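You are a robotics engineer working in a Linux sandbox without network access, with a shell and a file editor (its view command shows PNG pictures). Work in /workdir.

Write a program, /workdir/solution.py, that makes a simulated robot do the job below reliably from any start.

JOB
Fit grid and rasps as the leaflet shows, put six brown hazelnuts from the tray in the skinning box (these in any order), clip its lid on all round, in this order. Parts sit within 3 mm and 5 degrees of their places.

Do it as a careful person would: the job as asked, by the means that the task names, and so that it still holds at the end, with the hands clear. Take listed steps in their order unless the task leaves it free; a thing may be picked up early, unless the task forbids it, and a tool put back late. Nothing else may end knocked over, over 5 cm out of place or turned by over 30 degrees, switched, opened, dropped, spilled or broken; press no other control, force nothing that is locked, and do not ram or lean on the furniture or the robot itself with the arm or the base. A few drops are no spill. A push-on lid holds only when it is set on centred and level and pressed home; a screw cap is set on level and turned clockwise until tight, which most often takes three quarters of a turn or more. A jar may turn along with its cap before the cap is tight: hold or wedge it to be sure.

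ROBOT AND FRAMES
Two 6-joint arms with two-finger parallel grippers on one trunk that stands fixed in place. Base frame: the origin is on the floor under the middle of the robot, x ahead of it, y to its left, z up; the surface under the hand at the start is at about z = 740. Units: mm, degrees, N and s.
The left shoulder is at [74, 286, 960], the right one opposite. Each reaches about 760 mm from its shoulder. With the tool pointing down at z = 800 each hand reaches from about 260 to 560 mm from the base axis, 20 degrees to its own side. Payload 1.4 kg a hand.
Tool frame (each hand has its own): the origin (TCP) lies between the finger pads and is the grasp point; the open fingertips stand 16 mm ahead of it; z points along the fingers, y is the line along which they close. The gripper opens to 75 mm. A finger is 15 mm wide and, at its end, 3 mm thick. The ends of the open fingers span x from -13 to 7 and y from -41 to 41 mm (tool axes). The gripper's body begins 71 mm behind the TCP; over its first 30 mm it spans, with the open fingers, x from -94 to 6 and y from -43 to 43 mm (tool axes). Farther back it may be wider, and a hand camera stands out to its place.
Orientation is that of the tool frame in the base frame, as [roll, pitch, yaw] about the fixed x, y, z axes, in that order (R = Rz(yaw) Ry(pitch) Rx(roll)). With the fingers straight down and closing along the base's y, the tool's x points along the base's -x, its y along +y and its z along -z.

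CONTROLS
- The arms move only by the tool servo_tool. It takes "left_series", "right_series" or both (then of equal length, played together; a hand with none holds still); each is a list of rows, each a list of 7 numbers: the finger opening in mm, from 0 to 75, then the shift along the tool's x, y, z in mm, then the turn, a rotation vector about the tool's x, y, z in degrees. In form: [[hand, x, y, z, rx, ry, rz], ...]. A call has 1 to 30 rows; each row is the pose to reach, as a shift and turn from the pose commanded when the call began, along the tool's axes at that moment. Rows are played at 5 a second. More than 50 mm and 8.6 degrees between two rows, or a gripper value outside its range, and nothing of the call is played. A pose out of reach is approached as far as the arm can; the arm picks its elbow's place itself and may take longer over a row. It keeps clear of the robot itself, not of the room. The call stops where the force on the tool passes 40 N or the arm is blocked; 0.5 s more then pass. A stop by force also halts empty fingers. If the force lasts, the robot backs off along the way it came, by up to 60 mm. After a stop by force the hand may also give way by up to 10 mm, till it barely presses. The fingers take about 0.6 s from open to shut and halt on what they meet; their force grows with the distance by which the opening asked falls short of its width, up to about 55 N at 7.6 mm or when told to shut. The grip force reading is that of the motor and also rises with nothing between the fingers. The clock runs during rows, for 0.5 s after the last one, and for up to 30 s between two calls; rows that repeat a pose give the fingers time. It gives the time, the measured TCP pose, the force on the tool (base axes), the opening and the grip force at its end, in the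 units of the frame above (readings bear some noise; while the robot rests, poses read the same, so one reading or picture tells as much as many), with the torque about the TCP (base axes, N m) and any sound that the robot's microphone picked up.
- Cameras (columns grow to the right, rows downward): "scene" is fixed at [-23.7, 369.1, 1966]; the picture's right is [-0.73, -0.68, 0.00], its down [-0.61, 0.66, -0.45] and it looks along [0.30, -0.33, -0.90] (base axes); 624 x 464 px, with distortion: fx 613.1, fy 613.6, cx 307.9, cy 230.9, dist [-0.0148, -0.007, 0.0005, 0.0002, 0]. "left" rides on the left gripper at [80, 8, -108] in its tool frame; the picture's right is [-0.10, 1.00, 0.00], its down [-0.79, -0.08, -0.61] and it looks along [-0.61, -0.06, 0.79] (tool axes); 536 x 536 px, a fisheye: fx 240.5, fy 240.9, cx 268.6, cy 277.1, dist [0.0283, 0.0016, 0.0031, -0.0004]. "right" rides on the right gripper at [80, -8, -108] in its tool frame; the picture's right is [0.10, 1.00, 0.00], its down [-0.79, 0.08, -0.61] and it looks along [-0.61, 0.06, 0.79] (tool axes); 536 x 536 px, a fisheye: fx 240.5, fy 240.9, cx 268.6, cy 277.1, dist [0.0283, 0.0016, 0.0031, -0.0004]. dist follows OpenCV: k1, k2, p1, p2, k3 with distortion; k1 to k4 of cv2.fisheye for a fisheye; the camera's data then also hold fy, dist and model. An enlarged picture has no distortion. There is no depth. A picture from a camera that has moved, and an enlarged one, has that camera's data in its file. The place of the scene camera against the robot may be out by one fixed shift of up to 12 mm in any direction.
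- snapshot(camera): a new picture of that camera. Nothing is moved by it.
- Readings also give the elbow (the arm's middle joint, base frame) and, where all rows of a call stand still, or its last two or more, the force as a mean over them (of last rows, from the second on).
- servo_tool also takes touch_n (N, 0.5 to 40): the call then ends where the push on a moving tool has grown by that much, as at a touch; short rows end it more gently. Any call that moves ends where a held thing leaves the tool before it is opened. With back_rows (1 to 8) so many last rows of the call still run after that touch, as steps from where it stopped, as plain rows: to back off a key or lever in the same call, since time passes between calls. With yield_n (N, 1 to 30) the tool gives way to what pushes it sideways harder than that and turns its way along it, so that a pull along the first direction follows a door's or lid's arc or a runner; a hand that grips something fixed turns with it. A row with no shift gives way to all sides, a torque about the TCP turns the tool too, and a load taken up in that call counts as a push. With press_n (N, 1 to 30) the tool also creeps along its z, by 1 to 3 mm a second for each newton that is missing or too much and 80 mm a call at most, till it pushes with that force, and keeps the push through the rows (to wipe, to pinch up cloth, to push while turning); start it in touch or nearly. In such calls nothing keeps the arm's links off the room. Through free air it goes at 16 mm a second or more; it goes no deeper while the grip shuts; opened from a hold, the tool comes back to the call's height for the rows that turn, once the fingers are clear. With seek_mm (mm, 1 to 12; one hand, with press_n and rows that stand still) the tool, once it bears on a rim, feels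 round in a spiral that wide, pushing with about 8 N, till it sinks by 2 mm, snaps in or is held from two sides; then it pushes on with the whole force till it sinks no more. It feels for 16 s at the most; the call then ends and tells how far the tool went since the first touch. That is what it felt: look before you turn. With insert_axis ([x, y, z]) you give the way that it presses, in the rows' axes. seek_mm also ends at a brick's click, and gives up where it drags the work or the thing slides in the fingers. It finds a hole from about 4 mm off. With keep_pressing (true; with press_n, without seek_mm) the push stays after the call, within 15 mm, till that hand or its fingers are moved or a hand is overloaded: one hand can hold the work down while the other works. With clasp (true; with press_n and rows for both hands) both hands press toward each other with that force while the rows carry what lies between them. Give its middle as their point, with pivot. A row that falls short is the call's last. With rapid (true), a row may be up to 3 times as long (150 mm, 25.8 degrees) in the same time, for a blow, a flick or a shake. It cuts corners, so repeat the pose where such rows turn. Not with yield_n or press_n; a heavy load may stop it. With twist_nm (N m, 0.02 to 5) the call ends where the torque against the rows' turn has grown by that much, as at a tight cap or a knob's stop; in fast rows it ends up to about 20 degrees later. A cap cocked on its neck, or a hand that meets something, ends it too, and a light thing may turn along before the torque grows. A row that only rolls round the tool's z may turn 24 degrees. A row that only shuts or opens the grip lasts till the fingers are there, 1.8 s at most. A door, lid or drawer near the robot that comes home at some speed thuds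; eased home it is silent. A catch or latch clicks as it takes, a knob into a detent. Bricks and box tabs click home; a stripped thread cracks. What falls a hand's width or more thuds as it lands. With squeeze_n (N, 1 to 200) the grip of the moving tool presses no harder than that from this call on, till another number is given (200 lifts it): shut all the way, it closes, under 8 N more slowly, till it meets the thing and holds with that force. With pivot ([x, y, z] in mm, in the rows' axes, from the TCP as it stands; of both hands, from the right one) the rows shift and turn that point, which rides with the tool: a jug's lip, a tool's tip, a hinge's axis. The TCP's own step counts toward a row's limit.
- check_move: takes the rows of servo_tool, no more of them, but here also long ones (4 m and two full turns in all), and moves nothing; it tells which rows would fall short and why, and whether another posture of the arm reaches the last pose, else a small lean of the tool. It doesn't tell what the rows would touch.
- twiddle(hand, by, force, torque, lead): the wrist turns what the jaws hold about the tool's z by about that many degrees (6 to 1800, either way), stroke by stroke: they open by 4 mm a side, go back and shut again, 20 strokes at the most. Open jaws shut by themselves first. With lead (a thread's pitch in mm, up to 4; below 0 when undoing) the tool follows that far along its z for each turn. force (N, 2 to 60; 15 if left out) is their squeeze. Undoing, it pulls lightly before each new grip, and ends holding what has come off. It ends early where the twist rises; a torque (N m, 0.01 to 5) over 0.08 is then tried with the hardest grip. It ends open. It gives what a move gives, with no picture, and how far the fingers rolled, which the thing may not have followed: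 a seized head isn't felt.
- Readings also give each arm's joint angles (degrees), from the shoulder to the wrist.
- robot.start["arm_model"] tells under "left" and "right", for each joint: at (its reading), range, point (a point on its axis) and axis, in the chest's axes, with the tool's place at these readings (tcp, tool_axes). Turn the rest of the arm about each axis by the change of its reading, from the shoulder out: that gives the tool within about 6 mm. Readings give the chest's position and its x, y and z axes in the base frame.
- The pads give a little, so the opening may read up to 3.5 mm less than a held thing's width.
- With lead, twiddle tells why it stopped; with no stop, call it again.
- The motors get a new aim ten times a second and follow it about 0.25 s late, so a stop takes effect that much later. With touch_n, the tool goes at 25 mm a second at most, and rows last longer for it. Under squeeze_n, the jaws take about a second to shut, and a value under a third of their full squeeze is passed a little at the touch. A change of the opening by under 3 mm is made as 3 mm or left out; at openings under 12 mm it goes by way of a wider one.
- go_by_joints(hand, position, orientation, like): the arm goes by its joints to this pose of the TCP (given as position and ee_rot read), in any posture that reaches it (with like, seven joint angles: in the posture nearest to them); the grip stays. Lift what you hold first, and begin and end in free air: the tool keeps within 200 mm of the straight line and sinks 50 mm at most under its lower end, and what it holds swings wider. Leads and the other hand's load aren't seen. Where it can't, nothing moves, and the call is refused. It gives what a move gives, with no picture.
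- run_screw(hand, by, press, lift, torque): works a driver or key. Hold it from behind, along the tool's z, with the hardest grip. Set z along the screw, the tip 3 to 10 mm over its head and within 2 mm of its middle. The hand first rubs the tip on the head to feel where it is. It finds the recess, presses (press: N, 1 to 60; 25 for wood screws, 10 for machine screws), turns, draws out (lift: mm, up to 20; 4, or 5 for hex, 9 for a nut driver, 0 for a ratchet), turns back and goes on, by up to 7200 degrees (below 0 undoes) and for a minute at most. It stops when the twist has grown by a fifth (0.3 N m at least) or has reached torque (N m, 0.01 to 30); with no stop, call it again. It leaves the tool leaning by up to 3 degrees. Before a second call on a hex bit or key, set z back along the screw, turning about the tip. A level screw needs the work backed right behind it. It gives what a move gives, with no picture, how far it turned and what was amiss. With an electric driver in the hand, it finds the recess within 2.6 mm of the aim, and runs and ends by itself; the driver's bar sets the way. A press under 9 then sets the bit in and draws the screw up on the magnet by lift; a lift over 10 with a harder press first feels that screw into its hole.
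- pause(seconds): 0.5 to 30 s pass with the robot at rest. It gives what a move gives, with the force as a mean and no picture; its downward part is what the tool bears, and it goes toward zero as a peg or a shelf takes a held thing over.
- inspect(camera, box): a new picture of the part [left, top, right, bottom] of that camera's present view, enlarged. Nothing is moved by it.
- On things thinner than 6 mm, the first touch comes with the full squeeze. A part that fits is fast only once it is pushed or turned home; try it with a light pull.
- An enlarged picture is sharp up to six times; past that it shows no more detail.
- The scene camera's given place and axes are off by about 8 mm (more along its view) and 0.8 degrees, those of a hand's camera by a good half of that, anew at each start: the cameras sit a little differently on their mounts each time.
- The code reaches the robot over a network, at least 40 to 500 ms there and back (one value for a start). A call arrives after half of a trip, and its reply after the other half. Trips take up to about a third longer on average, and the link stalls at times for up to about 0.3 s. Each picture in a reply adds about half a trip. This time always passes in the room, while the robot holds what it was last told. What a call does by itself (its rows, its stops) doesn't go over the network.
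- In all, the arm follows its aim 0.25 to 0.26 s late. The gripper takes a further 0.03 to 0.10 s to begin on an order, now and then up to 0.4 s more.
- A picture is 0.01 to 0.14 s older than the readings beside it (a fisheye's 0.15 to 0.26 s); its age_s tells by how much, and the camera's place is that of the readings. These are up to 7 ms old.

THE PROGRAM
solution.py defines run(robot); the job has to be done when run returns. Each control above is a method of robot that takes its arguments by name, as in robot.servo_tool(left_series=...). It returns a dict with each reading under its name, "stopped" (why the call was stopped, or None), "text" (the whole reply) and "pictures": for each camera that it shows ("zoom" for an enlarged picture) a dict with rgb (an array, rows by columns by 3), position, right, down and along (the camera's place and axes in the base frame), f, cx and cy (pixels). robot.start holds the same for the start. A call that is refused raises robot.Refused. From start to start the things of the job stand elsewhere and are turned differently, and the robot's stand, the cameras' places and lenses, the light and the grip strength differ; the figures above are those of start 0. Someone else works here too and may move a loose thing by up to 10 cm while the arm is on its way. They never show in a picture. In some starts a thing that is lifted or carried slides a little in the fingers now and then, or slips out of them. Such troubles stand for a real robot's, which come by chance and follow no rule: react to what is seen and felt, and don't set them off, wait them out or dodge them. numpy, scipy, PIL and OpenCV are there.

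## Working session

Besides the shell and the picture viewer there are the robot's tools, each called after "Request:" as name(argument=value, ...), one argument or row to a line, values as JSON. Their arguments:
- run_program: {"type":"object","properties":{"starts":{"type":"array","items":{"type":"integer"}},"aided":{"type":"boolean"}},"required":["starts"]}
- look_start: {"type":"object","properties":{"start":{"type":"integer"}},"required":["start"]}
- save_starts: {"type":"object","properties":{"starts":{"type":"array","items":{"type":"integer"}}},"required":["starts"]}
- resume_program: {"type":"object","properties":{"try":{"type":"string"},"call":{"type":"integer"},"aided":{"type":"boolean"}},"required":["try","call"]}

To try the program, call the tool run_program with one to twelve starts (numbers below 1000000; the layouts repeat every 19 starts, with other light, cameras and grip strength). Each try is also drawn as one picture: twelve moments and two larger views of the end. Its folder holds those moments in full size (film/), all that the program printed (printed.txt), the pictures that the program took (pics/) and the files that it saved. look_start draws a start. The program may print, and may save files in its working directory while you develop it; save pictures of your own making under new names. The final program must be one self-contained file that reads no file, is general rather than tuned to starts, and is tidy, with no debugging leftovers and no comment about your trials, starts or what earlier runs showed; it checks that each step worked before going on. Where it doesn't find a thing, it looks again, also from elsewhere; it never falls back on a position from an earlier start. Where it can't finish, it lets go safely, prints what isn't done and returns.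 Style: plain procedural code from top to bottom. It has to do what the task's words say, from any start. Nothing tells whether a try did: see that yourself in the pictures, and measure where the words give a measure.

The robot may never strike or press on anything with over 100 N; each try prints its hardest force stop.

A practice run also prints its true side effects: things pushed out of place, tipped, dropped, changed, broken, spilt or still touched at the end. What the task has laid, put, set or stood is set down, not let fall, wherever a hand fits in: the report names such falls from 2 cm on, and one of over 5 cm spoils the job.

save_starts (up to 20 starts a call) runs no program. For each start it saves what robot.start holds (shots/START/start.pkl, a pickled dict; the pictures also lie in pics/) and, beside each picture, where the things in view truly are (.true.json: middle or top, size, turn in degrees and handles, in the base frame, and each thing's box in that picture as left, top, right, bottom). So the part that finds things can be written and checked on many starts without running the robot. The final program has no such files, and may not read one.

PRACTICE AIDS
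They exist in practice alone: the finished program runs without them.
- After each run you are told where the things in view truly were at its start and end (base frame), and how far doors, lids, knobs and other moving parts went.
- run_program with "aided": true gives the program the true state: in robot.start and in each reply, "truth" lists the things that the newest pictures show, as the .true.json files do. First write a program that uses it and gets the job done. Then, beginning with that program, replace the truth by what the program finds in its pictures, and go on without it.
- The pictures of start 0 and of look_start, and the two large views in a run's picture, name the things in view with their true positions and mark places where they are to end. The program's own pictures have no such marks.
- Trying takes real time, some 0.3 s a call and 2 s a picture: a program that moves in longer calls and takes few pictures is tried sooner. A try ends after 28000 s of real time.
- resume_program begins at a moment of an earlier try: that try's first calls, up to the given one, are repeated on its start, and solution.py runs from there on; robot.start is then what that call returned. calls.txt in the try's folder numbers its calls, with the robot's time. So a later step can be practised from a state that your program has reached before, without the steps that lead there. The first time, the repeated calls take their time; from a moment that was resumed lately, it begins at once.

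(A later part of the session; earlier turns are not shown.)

View /workdir/v/a.png

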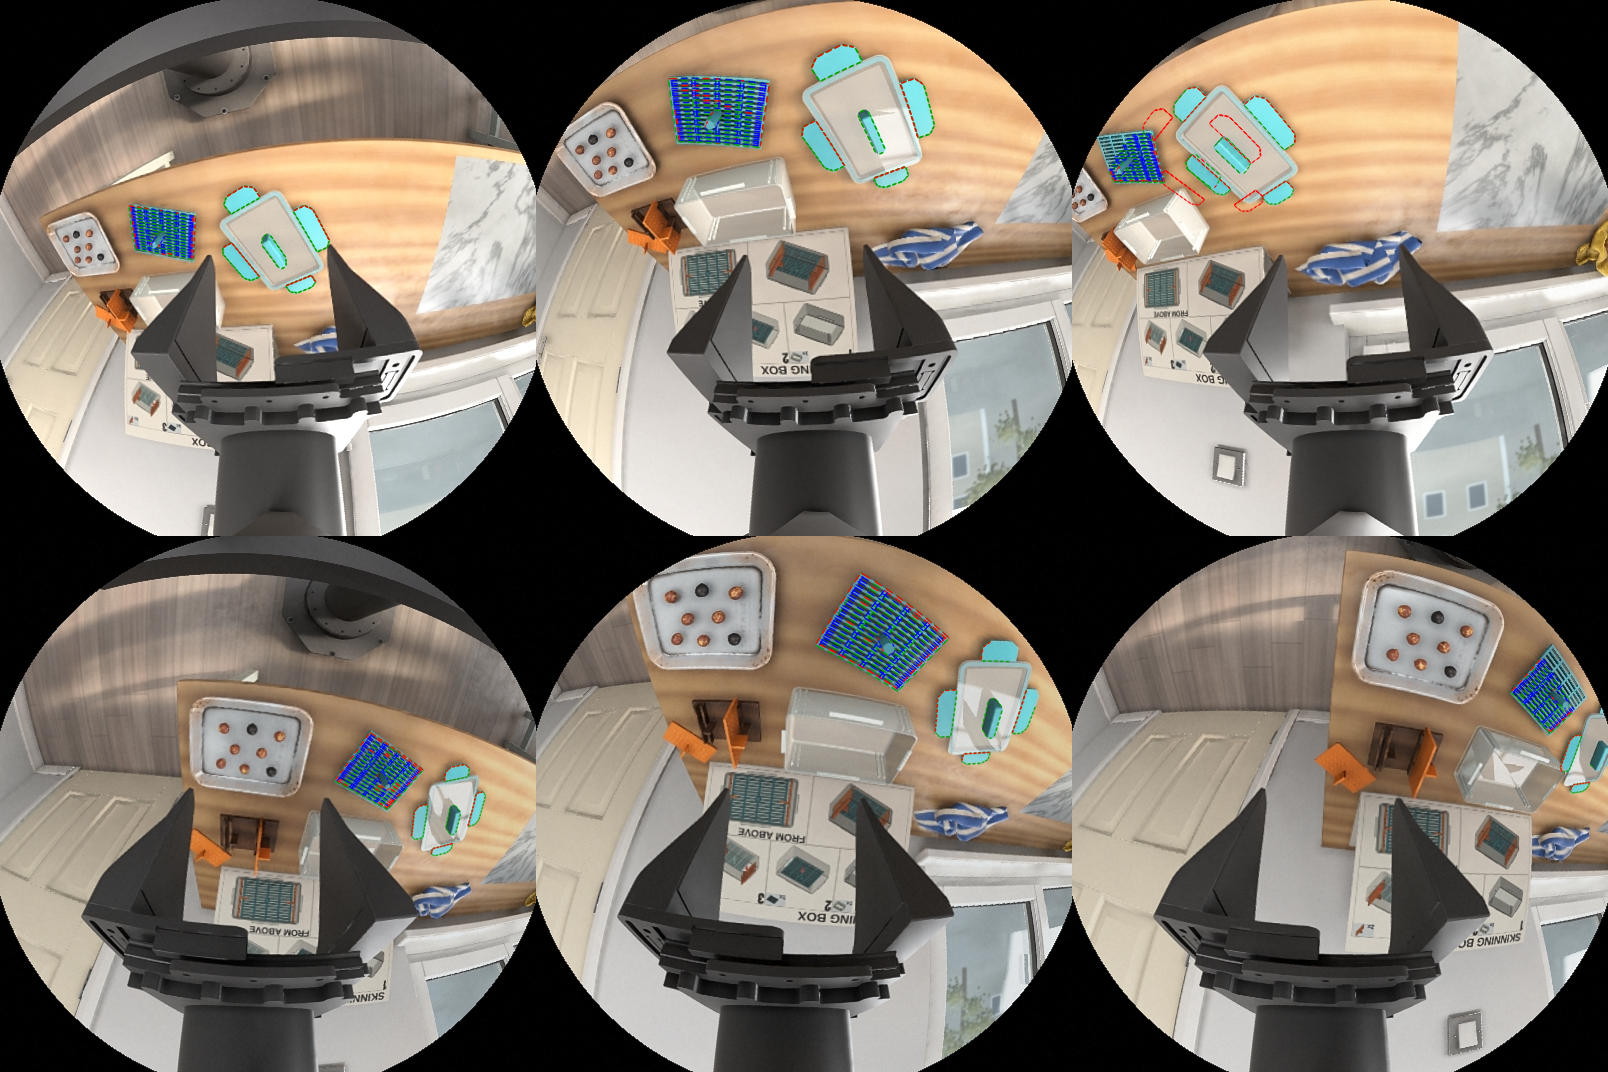

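```bash
cd /workdir && ls && wc -l src/*.py dev/*.py && cat build.py && cat src/a_geom.py src/b_models.py
```

```text
build.py
dev
mont.py
pics
runs
shots
show.py
solution.py
src
start0
v
    90 src/a_geom.py
   100 src/b_models.py
   203 src/c_vision.py
   164 src/d_arm.py
   116 src/e_room.py
   135 src/f_move.py
   131 src/g_look.py
   321 src/h_find.py
   528 src/i_steps.py
    73 src/j_run.py
    95 dev/base.py
    20 dev/e1.py
    29 dev/e2.py
    26 dev/e3.py
    62 dev/fake.py
    61 dev/fing.py
    18 dev/fr.py
    19 dev/fr2.py
     9 dev/g.py
   149 dev/hooks.py
    13 dev/k.py
     7 dev/k2.py
    12 dev/lay.py
    14 dev/leaf.py
    19 dev/mv.py
    55 dev/shape.py
    33 dev/t1.py
    29 dev/t2.py
    56 dev/t3.py
    47 dev/t4.py
    31 dev/td.py
     8 dev/td2.py
    10 dev/td3.py
    13 dev/td4.py
    14 dev/tn.py
    33 dev/tomo.py
    42 dev/u.py
    45 dev/util.py
   121 dev/x1.py
    51 dev/x2.py
    88 dev/x3.py
  3090 total
import sys,glob,base64,zlib
# usage: build.py [dev script|-] [checkpoint]
out=''.join(open(f).read() for f in sorted(glob.glob('/workdir/src/*.py')))
if len(sys.argv)>1:
    out+=open('/workdir/dev/hooks.py').read()
    if len(sys.argv)>2:
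        out+='\nimport base64,zlib\nCK=pickle.loads(zlib.decompress(base64.b64decode(%r)))\n'%base64.b64encode(zlib.compress(open(sys.argv[2],'rb').read()))
    if sys.argv[1]!='-': out+=''.join(open('/workdir/dev/'+f+'.py').read() for f in sys.argv[1].split('+'))
open('/workdir/solution.py','w').write(out);compile(out,'solution.py','exec')
import itertools

import cv2
import numpy as np
from scipy.spatial import ConvexHull
from scipy.spatial.transform import Rotation

TABLE = 740.0
SIDE = {"left": 1.0, "right": -1.0}
OTHER = {"left": "right", "right": "left"}
DOWN = np.diag([-1.0, 1.0, -1.0, 1.0])
UP = np.array([0.0, 0.0, 1.0])
X, Y, Z = 0, 1, 2
inv = np.linalg.inv
norm = np.linalg.norm

state = {}   # the robot, and the estimate of all errors with its covariance
arms = {}    # for each hand: its readings, its command and its camera
things = {}  # for each thing: its pose and what carries it


# ------------------------------------------------------------------ poses (mm and degrees)

def shift(x=0.0, y=0.0, z=0.0):
    place = np.stack(np.broadcast_arrays(x, y, z), -1)
    T = np.tile(np.eye(4), place.shape[:-1] + (1, 1))
    T[..., :3, 3] = place
    return T


def spin(axis, angle):
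    T = np.tile(np.eye(4), np.shape(angle) + (1, 1))
    i, j = (axis + 1) % 3, (axis + 2) % 3
    T[..., i, i] = T[..., j, j] = cos(angle)
    T[..., j, i], T[..., i, j] = sin(angle), -sin(angle)
    return T


def step_pose(step):
    """Pose of six numbers: a shift and a rotation vector."""
    step = np.array(step, float)
    T = shift(*step.T[:3])
    T[..., :3, :3] = Rotation.from_rotvec(step[..., 3:], degrees=True).as_matrix()
    return T


def step_of(T):
    return np.concatenate([T[..., :3, 3], Rotation.from_matrix(T[..., :3, :3]).as_rotvec(degrees=True)], -1)


def apply(T, points):
    return np.asarray(points, float) @ np.swapaxes(T[..., :3, :3], -1, -2) + (
        T[:3, 3] if T.ndim == 2 else T[..., None, :3, 3])


def sin(angle):
    return np.sin(np.radians(angle))


def cos(angle):
    return np.cos(np.radians(angle))


def angle_of(x, y):
    return np.degrees(np.arctan2(y, x))


def yaw_of(T):
    return angle_of(T[..., 1, 1], -T[..., 0, 1])


def tilt_of(T):
    return np.degrees(np.arccos(np.clip(T[..., 2, 2], -1, 1)))


def upright(T):
    return shift(*T[:2, 3], TABLE) @ spin(Z, yaw_of(T))


def wrap(angle, period=360.0):
    return (angle + period / 2) % period - period / 2


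def unit(v):
    return v / (norm(v, axis=-1, keepdims=True) + 1e-12)


def combinations(*values):
    """All combinations of the values, one flat array for each argument."""
    return [a.ravel() for a in np.meshgrid(*values, indexing="ij")]

# ------------------------------------------------------------------ shapes of the parts (mm)

def block(xs, ys, zs):
    return np.array(list(itertools.product(xs, ys, zs)), float)


def ring(a, b, radius, z, n=4):
    """Corners of a rectangle with half sides a and b and rounded corners, at height z."""
    return np.array([(sx * (a - radius + radius * np.cos(t)), sy * (b - radius + radius * np.sin(t)), z)
                     for sx in (1, -1) for sy in (1, -1) for t in np.linspace(0, np.pi / 2, n + 1)])


def faces_of(corners):
    return np.unique(ConvexHull(corners).equations.round(6), axis=0)


def make_model(colour, solids, lines=(), piece=10.0):
    """A shape made of convex solids, its edges cut into short pieces. Lines are edges seen through it."""
    rows = []
    edges = [(np.array(a, float), np.array(b, float), UP * 0, UP * 0) for a, b in lines]
    for corners in solids:
        hull = ConvexHull(corners)
        for i, k in itertools.product(range(len(hull.simplices)), range(3)):
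            j = hull.neighbors[i, k]
            if j > i and hull.equations[i, :3] @ hull.equations[j, :3] < 0.9999:
                a, b = corners[np.delete(hull.simplices[i], k)]
                edges.append((a, b, hull.equations[i, :3], hull.equations[j, :3]))
    for a, b, first, second in edges:
        n = max(1, round(norm(b - a) / piece))
        if norm(b - a) > 3:
            rows += [(a + (b - a) * (k + 0.5) / n, (b - a) / (2 * n), first, second) for k in range(n)]
    middle, half, first, second = np.array(rows).transpose(1, 0, 2)
    return dict(colour=colour, middle=middle, half=half, first=first, second=second, clear=bool(lines),
                solids=solids, faces=[faces_of(s) for s in solids], corners=np.vstack(solids))


def grid_model():
    bars = [block((-63, 63), (y - 1.5, y + 1.5), (10.5, 11.1)) for y in range(-49, 50, 7)]
    ties = [block((x - 2, x + 2), (-50.5, 50.5), (10.5, 11.1)) for x in (-61, -30.5, 0, 30.5, 61)]
    post = np.vstack([ring(6.6, 6.6, 6.6, 11.1, 3), ring(6.6, 6.6, 6.6, 46.8, 3), ring(5.6, 5.6, 5.6, 47.8, 3)])
    model = make_model("teal", bars + ties + [post], piece=14.0)
    return dict(model, rough=make_model("teal", [block((-63, 63), (-50.5, 50.5), (8, 11)), post]))


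def rasp_model():
    plate = np.vstack([block((-2, 2), (-51, 51), (2.5, 56)), block((-2, 2), (-48.5, 48.5), (0,))])
    return make_model("orange", [plate, block((2, 22), (-2, 2), (30, 56))], piece=7.0)


def flap_corners(half_width):
    """A clip's outer face in its hinge's frame: x points away from the hinge, y along it."""
    return np.vstack([block((-2.5, 17.1), (-half_width, half_width), (0.6, 1)),
                      block((26.2,), (12 - half_width, half_width - 12), (0.6, 1))])


HINGES = [(spin(Z, 90 * k) @ shift((92.5, 62.5)[k % 2], 0, 6), (28, 45)[k % 2]) for k in range(4)]


def lid_model(angles=(0, 0, 0, 0)):
    flaps = [apply(hinge @ spin(Y, angle), flap_corners(half)) for (hinge, half), angle in zip(HINGES, angles)]
    handle = np.vstack([ring(30, 7, 3, 10.2, 2), ring(30, 7, 3, 31, 2), ring(29.1, 6.1, 2.1, 33.1, 2),
                        ring(27, 4, 0.3, 34, 2)])
    return make_model("teal", flaps + [handle])


def mirrored(lines):
    return [(np.multiply(a, m), np.multiply(b, m)) for a, b in lines
            for m in ((1, 1, 1), (-1, 1, 1), (1, -1, 1), (-1, -1, 1))]


def box_model():
    lines = []
    for inset, z in ((2.0, 69.2), (1.7, 4.5)):
        lines += [((0, 55 - inset, z), (76, 55 - inset, z)), ((85 - inset, 0, z), (85 - inset, 46, z))]
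    body = np.vstack([ring(85, 55, 7, 1.8, 3), ring(85, 55, 7, 69.8, 3)])
    lugs = [block((85 * s, 90.7 * s), (-20.8, 20.8), (60.7, 64.5)) for s in (1, -1)]
    lugs += [block((-33.8, 33.8), (55 * s, 60.7 * s), (60.7, 64.5)) for s in (1, -1)]
    return make_model("milky", [body] + lugs, mirrored(lines))


FINGER = [[(5.5, 0, 16), (5.5, 2.9, 16), (-3.3, 2.9, 16), (-3.3, -0.2, 16)],
          [(6.5, 0, 12.2), (6.5, 3.5, 12.2), (-7, 3.5, 12.2), (-7, -0.15, 12.2)],
          [(6.5, 0.7, -10.7), (6.5, 7.6, -10.7), (-29.5, 7.6, -10.7), (-29.5, 0.7, -10.7)],
          [(6.5, 3, -60), (6.5, 27.8, -60), (-97, 27.8, -60), (-97, 3.5, -60)]]


def finger_sections(gap):
    """Four cross-sections of each finger, from the tip to the root, in the tool's frame."""
    return [(np.array(FINGER) + (0, gap / 2, 0)) * (1, side, 1) for side in (1, -1)]


def finger_solids(gap):
    return [np.vstack(part) for finger in finger_sections(gap) for part in (finger[:3], finger[2:])]


MODELS = dict(grid=grid_model(), rasp=rasp_model(), lid=lid_model(), box=box_model(),
              tray=make_model("pale", [np.vstack([ring(90, 75, 24, 15, 3), ring(78, 63, 14, 0, 3)])]),
              nut=dict(corners=block((-25, 25), (-25, 25), (0,))))
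```

```bash
cd /workdir && cat src/c_vision.py src/d_arm.py
```

```text
# ------------------------------------------------------------------ fitting a shape to a picture

def project(picture, points):
    """Pixels of points given in the camera's frame."""
    x, y, z = np.moveaxis(np.asarray(points, float), -1, 0)
    if picture.get("model") == "fisheye":
        radius = np.hypot(x, y) + 1e-9
        angle = np.arctan2(radius, z)
        scale = angle * np.polyval([*picture["dist"][::-1], 1], angle ** 2) / radius
    else:
        scale = 1 / np.maximum(z, 1e-3)
    return np.stack([x * scale * picture["f"] + picture["cx"],
                     y * scale * picture.get("fy", picture["f"]) + picture["cy"]], -1)


def in_picture(picture, pixels, margin=3):
    height, width = picture["rgb"].shape[:2]
    inside = np.all((pixels > margin) & (pixels < (width - 1 - margin, height - 1 - margin)), axis=-1)
    if picture.get("model") == "fisheye":
        inside &= norm(pixels - (picture["cx"], picture["cy"]), axis=-1) < 0.485 * width - margin
    return inside


def sample(image, pixels):
    count = pixels.size // 2
    rows = np.resize(pixels.astype(np.float32), (1 + count // 1000, 1000, 2))
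    values = cv2.remap(image, rows, None, cv2.INTER_LINEAR, borderMode=cv2.BORDER_REPLICATE)
    return values.reshape((-1,) + image.shape[2:])[:count].reshape(pixels.shape[:-1] + image.shape[2:])


def ramp(value, low, high):
    return np.clip((value - low) / (high - low), 0, 1)


def likeness(rgb, colour):
    """How much each pixel has the given colour, from 0 to 1."""
    r, g, b = np.moveaxis(rgb.astype(np.float32) + 4, -1, 0)
    if colour == "teal":
        return ramp(np.minimum(g, b) / r, 1.15, 1.4)
    if colour == "orange":
        r = r * (1 + 0.22 * ramp(r, 235, 259))
        return ramp(b / r, 0.56, 0.38) * ramp(g / r, 0.78, 0.66) * ramp(r, 50, 90)
    if colour == "brown":
        return ramp((g + b) / r, 1.7, 1.25)
    if colour == "reddish":
        return ramp(g / r, 0.79, 0.68)
    if colour == "dark":
        return ramp(np.maximum(r, b), 130, 90) * ramp(abs(r - b), 45, 25)
    if colour == "walnut":
        return ramp(g, 95, 65) * ramp(g / r, 0.92, 0.84) * ramp(r - b, 110, 80)
    if colour == "pale":
        return ramp(b / r, 0.64, 0.82)
    return ramp(b / r, 0.45, 1.0)


def colour_map(picture, colour):
    if colour not in picture:
        picture[colour] = likeness(cv2.blur(picture["rgb"], (3, 3)), colour)
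    return picture[colour]


def blocked(eye, points, solids, reach=1.0):
    """Whether the rays from the eye to the points (times reach) pass through one of the solids."""
    hit = np.zeros(len(points), bool)
    for faces in solids:
        rate = (points - eye) @ faces[:, :3].T
        at = -(faces[:, :3] @ eye + faces[:, 3]) / np.where(rate == 0, 1e-12, rate)
        enter = np.where(rate < 0, at, 0).max(1)
        leave = np.where(rate >= 0, at, reach).min(1)
        hit |= enter < np.minimum(leave, reach)
    return hit


def visible_edges(picture, model, T, screens=(), outline_only=False):
    """The pieces of edge that the camera sees of a model at pose T. Screens are solids in the camera's frame."""
    eye = inv(T)[:3, 3]
    middle, half, first, second = (model[key] for key in ("middle", "half", "first", "second"))
    ray = middle - eye
    facing = [(normal * ray).sum(1) < 0 for normal in (first, second)]
    out = unit(np.cross(half, ray))
    out[(out * (first + second)).sum(1) < 0] *= -1
    outline = facing[0] != facing[1]
    inner = (facing[0] | facing[1]) & (outline | ((first * second).sum(1) < 0.5))
    for end in (-0.7, 0.7):
        at = middle + end * half
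        outline[outline] = ~blocked(eye, (at + 0.8 * out)[outline], model["faces"], 9.0)
        if not outline_only and not model["clear"]:
            inner[inner] = ~blocked(eye, (at + 0.2 * (first + second))[inner], model["faces"])
    keep = outline if outline_only else outline | inner | ~first.any(1)
    keep = keep & in_picture(picture, project(picture, apply(T, middle)), 5)
    for end in (-1, 1):
        keep[keep] = ~blocked(np.zeros(3), apply(T, (middle + end * half)[keep]), screens)
    middle, half, out = middle[keep], half[keep], out[keep]
    pixel = project(picture, apply(T, middle))
    along = (project(picture, apply(T, middle + half)) - project(picture, apply(T, middle - half))) / 2
    across = unit(along[:, ::-1] * (1, -1))
    scale = ((project(picture, apply(T, middle + out)) - pixel) * across).sum(1)
    motion = np.moveaxis(project(picture, apply(T @ step_pose(0.01 * np.eye(6)), middle)) - pixel, 0, -1) * 100
    return dict(pixel=pixel, along=along, across=across * np.sign(scale)[:, None], scale=abs(scale),
                motion=motion, outline=outline[keep], veiled=blocked(np.zeros(3), apply(T, middle), picture["veil"]))


def edge_candidates(picture, model, edges, reach):
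    """For each piece, the offsets (pixels) and strengths of the four best steps in colour across it."""
    offsets = np.arange(-reach - 3, reach + 3.1, 0.5)
    spots = (edges["pixel"][:, None, None] + offsets[:, None, None] * edges["across"][:, None, None]
             + np.linspace(-0.7, 0.7, 9)[:, None] * edges["along"][:, None, None])
    profile = sample(picture["float"], spots).mean(2)
    slope = profile[:, 7:-3] + profile[:, 6:-4] - profile[:, 4:-6] - profile[:, 3:-7]
    strength = norm(slope, axis=2) / 3
    weight = strength / (strength + 4)
    haze = 0.75 * profile.min((1, 2)) * (edges["veiled"] & (not model["clear"]))
    like = likeness(profile - haze[:, None, None], model["colour"])
    inside, outside = like[:, :-10], like[:, 10:]
    if model["clear"]:
        weight *= np.where(edges["outline"][:, None], 0.6 + 0.4 * ramp(inside - outside, 0, 0.1), 0.6)
    else:
        weight *= np.where(edges["outline"][:, None], 0.05 + 0.3 * inside + 0.65 * ramp(inside - outside, 0, 0.6),
                           0.5 * np.minimum(inside, outside))
    before, here, after = strength[:, :-2], strength[:, 1:-1], strength[:, 2:]
    weight = weight[:, 1:-1] * ((here > before) & (here >= after) & (here > 1.0))
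    place = offsets[6:-6] + 0.25 * (after - before) / np.maximum(2 * here - before - after, 1e-6)
    best = np.argsort(-weight, axis=1)[:, :4]
    return np.clip(np.take_along_axis(place, best, 1), -99, 99), np.take_along_axis(weight, best, 1)


def refine(picture, model, T, cover, screens=(), reaches=(4.0, 3.0, 2.0, 1.2, 1.2)):
    """Pulls a pose (model to camera) onto the picture's edges. Gives it, its covariance and the share found."""
    start, prior = T, inv(cover)
    for reach in reaches:
        edges = visible_edges(picture, model, T, screens)
        if len(edges["pixel"]) < 8:
            return dict(T=T, share=0.0, count=0)
        scale = np.median(edges["scale"])
        place, weight = edge_candidates(picture, model, edges, max(2, round(reach * scale)))
        J = np.einsum("nij,ni->nj", edges["motion"], edges["across"])
        step, gone = np.zeros(6), step_of(inv(start) @ T)
        for width in np.geomspace(max(0.6 * reach * scale, 1.0), max(0.25 * reach * scale, 0.8), 6):
            miss = place - (J @ step)[:, None]
            vote = weight * np.exp(-0.5 * (miss / width) ** 2)
            trust = vote.sum(1) / (vote.sum(1) + 0.15)
            pull = (vote * miss).sum(1) / (vote.sum(1) + 1e-9)
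            information = J.T @ (J * trust[:, None]) / width ** 2
            step += np.linalg.solve(information + prior, J.T @ (trust * pull) / width ** 2 - prior @ (gone + step))
        T = T @ step_pose(step)
    found = vote.max(1) > 0.12
    counted = edges["outline"] & (found | ~edges["veiled"]) | model["clear"]
    cover = inv(information + np.eye(6) / 400)
    return dict(T=T, bias=cover @ prior @ (gone + step), cover=cover, count=int(found[counted].sum()),
                share=found[counted].sum() / max(counted.sum(), 12), edges=edges, found=found)


def search(picture, model, T, spread, screens=(), rounds=(12.0, 6.0, 3.0)):
    """Moves a pose within the spread (six columns of steps) till its outline encloses the model's colour."""
    random, model = np.random.default_rng(0), model.get("rough", model)
    like = colour_map(picture, model["colour"])
    mean, cover, score = np.zeros(6), np.eye(6), -1.0
    for blur in rounds:
        here = mean
        edges = visible_edges(picture, model, T @ step_pose(spread @ here), screens, True)
        if len(edges["pixel"]) < 8:
            return T, -1.0
        size = max(1.0, blur * np.median(edges["scale"]) / 2)
        soft = cv2.GaussianBlur(like, (0, 0), size * 0.8)
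        for _ in range(4):
            tries = random.multivariate_normal(mean, cover, 400)
            spots = edges["pixel"] + np.einsum("nij,kj->kni", edges["motion"] @ spread, tries - here)
            gain = sample(soft, spots - size * edges["across"]) - sample(soft, spots + size * edges["across"])
            scores = gain.mean(1) - 0.003 * (tries ** 2).sum(1)
            best = tries[np.argsort(-scores)[:30]]
            mean, cover, score = best.mean(0), 0.7 * np.cov(best.T) + 0.3 * cover, scores.max()
    return T @ step_pose(spread @ mean), score


def in_view(picture, points, screens=()):
    """The pixels of points of the room, and whether the picture shows them."""
    rays = apply(inv(picture["pose"]), points)
    pixels = project(picture, rays)
    shown = in_picture(picture, pixels)
    shown[shown] = ~blocked(np.zeros(3), rays[shown], [*picture["grippers"], *screens])
    return pixels, shown


def find_nuts(pictures, places, colour, least=0.4):
    """Those of the places at which a ball of the colour stands out from what is round it, the clearest first."""
    scores = np.zeros(len(places))
    turn = np.arange(0, 360, 30)[:, None, None]
    for picture in pictures:
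        shown = in_view(picture, places, solids_of(things.keys() & RASPS, picture["pose"], 3))[1]
        rays = apply(inv(picture["pose"]), places[shown])
        across = unit(np.cross(rays, (0, 1, 0)))
        circle = cos(turn) * across + sin(turn) * unit(np.cross(rays, across))
        like = colour_map(picture, colour)
        core, inner, outer = (sample(like, project(picture, rays + radius * circle)) for radius in (3, 6.5, 10.5))
        contrast = 0.5 * (inner - outer).mean(0) + 0.5 * np.quantile(inner - outer, 0.35, axis=0)
        scores[shown] = np.maximum(scores[shown], contrast * ramp((core + inner).mean(0), 0.9, 1.2))
    found = []
    while scores.max() > least:
        near = norm(places - places[scores.argmax()], axis=1)
        found.append(places[(near < 5) & (scores > 0.85 * scores.max())].mean(0))
        scores[near < 13] = 0
    return found


# ------------------------------------------------------------------ the arms and their errors

LOWEST = np.array([-120.0, -80.0, 24.0, -85.0, -85.0, -115.0])
HIGHEST = np.array([120.0, 110.0, 165.0, 85.0, 85.0, 115.0])
FOOT = {hand: shift(60, 300 * side, 960) for hand, side in SIDE.items()}
STIFFNESS = np.array([80.0, 80.0, 80.0, 10.0, 10.0, 10.0])  # N m per radian
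FRICTION = np.array([0.1, 0.29, 0.19, 0.18, 0.2, 0.13])  # degrees by which a joint trails its command
WRIST_TO_TOOL = DOWN @ shift(44, 0, 166.3)

# Expected value and spread of each kind of error in an arm's readings.
ARM_ERRORS = dict(zero=([0] * 6, [1.2, 1.5, 1.5, 3, 3, 3]),
                  sag=([0, 0.03, 0.02, 0.5, 0.8, 0], [0.01, 0.08, 0.1, 0.3, 0.5, 0.01]),
                  play=([0] * 6, [0.1, 0.08, 0.1, 0.2, 0.2, 0.25]),
                  foot=([0, 0, 0, 0, -0.6, 0], [7, 7, 7, 0.5, 0.5, 0.01]),
                  camera=([0] * 6, [4, 4, 4, 0.4, 0.4, 0.4]))
RASPS = ("first rasp", "second rasp")
UNKNOWNS = [*itertools.product(SIDE, ARM_ERRORS), "box", "grid", "lid", *RASPS, "rack", "tray", "nut"]
SLOT = {key: slice(6 * k, 6 * k + 6) for k, key in enumerate(UNKNOWNS)}


def links(q):
    """Frames of the elbow, the forearm's end, the wrist and the tool on the arm's foot."""
    q = np.moveaxis(np.asarray(q, float), -1, 0)
    elbow = spin(Z, q[0]) @ shift(20) @ spin(Y, q[1]) @ shift(z=264) @ spin(Y, q[2] - 90)
    forearm = elbow @ shift(245, 0, 60) @ spin(Y, q[3] - 90)
    wrist = forearm @ shift(z=-74) @ spin(X, q[4]) @ spin(Z, q[5])
    return elbow, forearm, wrist, wrist @ WRIST_TO_TOOL


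def solve_joints(T):
    """Joint angles for tool poses on the arm's foot; out of reach, the elbow's angle lies beyond its range."""
    wrist = T @ inv(WRIST_TO_TOOL)
    swing = angle_of(wrist[..., 0, 3], wrist[..., 1, 3])
    W = shift(-20) @ spin(Z, -swing) @ wrist
    pitch = angle_of(W[..., 2, 2], W[..., 0, 2])
    roll = angle_of(np.hypot(W[..., 2, 2], W[..., 0, 2]), -W[..., 1, 2])
    out, up = W[..., 0, 3] + 74 * sin(pitch), W[..., 2, 3] + 74 * cos(pitch)
    forearm = np.hypot(245, 60)
    bend = np.degrees(np.arccos(np.clip((out ** 2 + up ** 2 - 264 ** 2 - forearm ** 2) / (528 * forearm), -1, 1)))
    shoulder = angle_of(up, out) - angle_of(264 + forearm * cos(bend), forearm * sin(bend))
    elbow = bend + angle_of(245, 60)
    return np.stack([swing, shoulder, elbow, pitch + 180 - shoulder - elbow, roll,
                     angle_of(W[..., 1, 1], W[..., 1, 0])], -1)


def joint_errors(hand, q, errors):
    """How far the joints truly stand from their readings: zero error, play, and sag under the arm's weight."""
    upper, fore = q[..., 1], q[..., 1] + q[..., 2] - 90
    pitch = fore + q[..., 3] - 90
    wrist = 0.23 * cos(pitch) - (1.01 + 0.48 * cos(q[..., 4])) * sin(pitch)
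    elbow = wrist + 4.65 * cos(fore) + 1.35 * sin(fore)
    load = np.stack([0 * upper, elbow + 7.7 * sin(upper), elbow, wrist, -0.48 * sin(q[..., 4]) * cos(pitch),
                     0 * upper], -1)
    return sum(errors[..., SLOT[hand, kind]] * factor for kind, factor in (("zero", 1), ("play", 1), ("sag", load)))


def foot_pose(hand, errors=None):
    return FOOT[hand] @ step_pose((state["errors"] if errors is None else errors)[..., SLOT[hand, "foot"]])


def true_links(hand, q=None, errors=None):
    q = arms[hand]["q"] if q is None else np.asarray(q, float)
    errors = state["errors"] if errors is None else errors
    return [foot_pose(hand, errors) @ link for link in links(q + joint_errors(hand, q, errors))]


def tool_pose(hand, q=None, errors=None):
    return true_links(hand, q, errors)[-1]


def camera_mount(hand, errors=None):
    return arms[hand]["mount"] @ step_pose((state["errors"] if errors is None else errors)[..., SLOT[hand, "camera"]])


def camera_pose(hand, q=None, errors=None):
    return tool_pose(hand, q, errors) @ camera_mount(hand, errors)


def joints_for(hand, T):
    """The readings at which the tool truly stands at these poses."""
    q = solve_joints(inv(foot_pose(hand)) @ T)
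    return q - joint_errors(hand, q - joint_errors(hand, q, state["errors"]), state["errors"])


def pushing(hand, T, force):
    """The command with which the soft arm stands at pose T while its fingertips push with the force."""
    q = joints_for(hand, T)
    tips = apply(tool_pose(hand, q + 0.01 * np.eye(7, 6, -1)), [(0, 0, 14)])[:, 0]
    torque = np.degrees(tips[1:] - tips[0]) @ force / 10
    return q + np.degrees(torque / STIFFNESS)


def joint_room(q):
    return np.minimum(q - LOWEST, HIGHEST - q).min(-1)


# ------------------------------------------------------------------ one Kalman filter for arms and things

def reset(key, spread, value=0.0):
    slot = SLOT[key]
    state["errors"][slot] = value
    state["cover"][slot, :] = state["cover"][:, slot] = 0
    state["cover"][slot, slot] = np.diag(np.square(spread))


def pose_of(name, errors=None):
    """Pose of a hand or a thing in the room."""
    errors = state["errors"] if errors is None else errors
    if name in SIDE:
        return tool_pose(name, errors=errors)
    T = things[name]["T"] @ step_pose(errors[..., SLOT[name]])
    return pose_of(things[name]["carrier"], errors) @ T if things[name]["carrier"] else T


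def believe(name, T, spread, carrier=None):
    """Takes a thing to be at a pose, give or take the spread, and to move with its carrier from now on."""
    things.setdefault(name, {}).update(T=inv(pose_of(carrier)) @ T if carrier else T, carrier=carrier)
    reset(name, spread)


def loosen(name, spread, about=None):
    """Allows that a thing has moved by the spread, given along its own axes or those of another pose."""
    frame = np.eye(4) if about is None else inv(pose_of(name)) @ about
    steps = step_of(frame @ step_pose(np.diag(spread)) @ inv(frame))
    state["cover"][SLOT[name], SLOT[name]] += steps.T @ steps


def forget_play(hand, kept):
    slot = SLOT[hand, "play"]
    state["errors"][slot] *= kept
    state["cover"][slot, :] *= kept
    state["cover"][:, slot] *= kept
    state["cover"][slot, slot] += (1 - kept ** 2) * np.diag(np.square(ARM_ERRORS["play"][1]))


def linearise(predict, errors, T=None):
    """The step from T to the predicted pose, and how it changes with each error."""
    poses = predict(errors + 0.01 * np.eye(len(errors) + 1, len(errors), -1))
    steps = step_of(inv(poses[0] if T is None else T) @ poses)
    return steps[0], (steps[1:] - steps[0]).T * 100


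def uncertainty(predict):
    H = linearise(predict, state["errors"])[1]
    return H @ state["cover"] @ H.T


def absorb(predict, fit, limit=40.0):
    """Corrects the estimate by a fitted pose, unless the two disagree by more than chance allows."""
    noise = 2 * fit["cover"] + np.diag([0.2, 0.2, 0.35, 0.15, 0.15, 0.08]) ** 2
    errors = state["errors"]
    for _ in range(3):
        miss, H = linearise(predict, errors, fit["T"])
        news = fit["bias"] - miss + H @ (errors - state["errors"])
        weight = inv(H @ state["cover"] @ H.T + noise)
        gain = state["cover"] @ H.T @ weight
        errors = state["errors"] + gain @ news
    fit["surprise"] = news @ weight @ news
    if fit["surprise"] < limit:
        cover = state["cover"] - gain @ H @ state["cover"]
        state.update(errors=errors, cover=(cover + cover.T) / 2)
    return fit["surprise"] < limit
```

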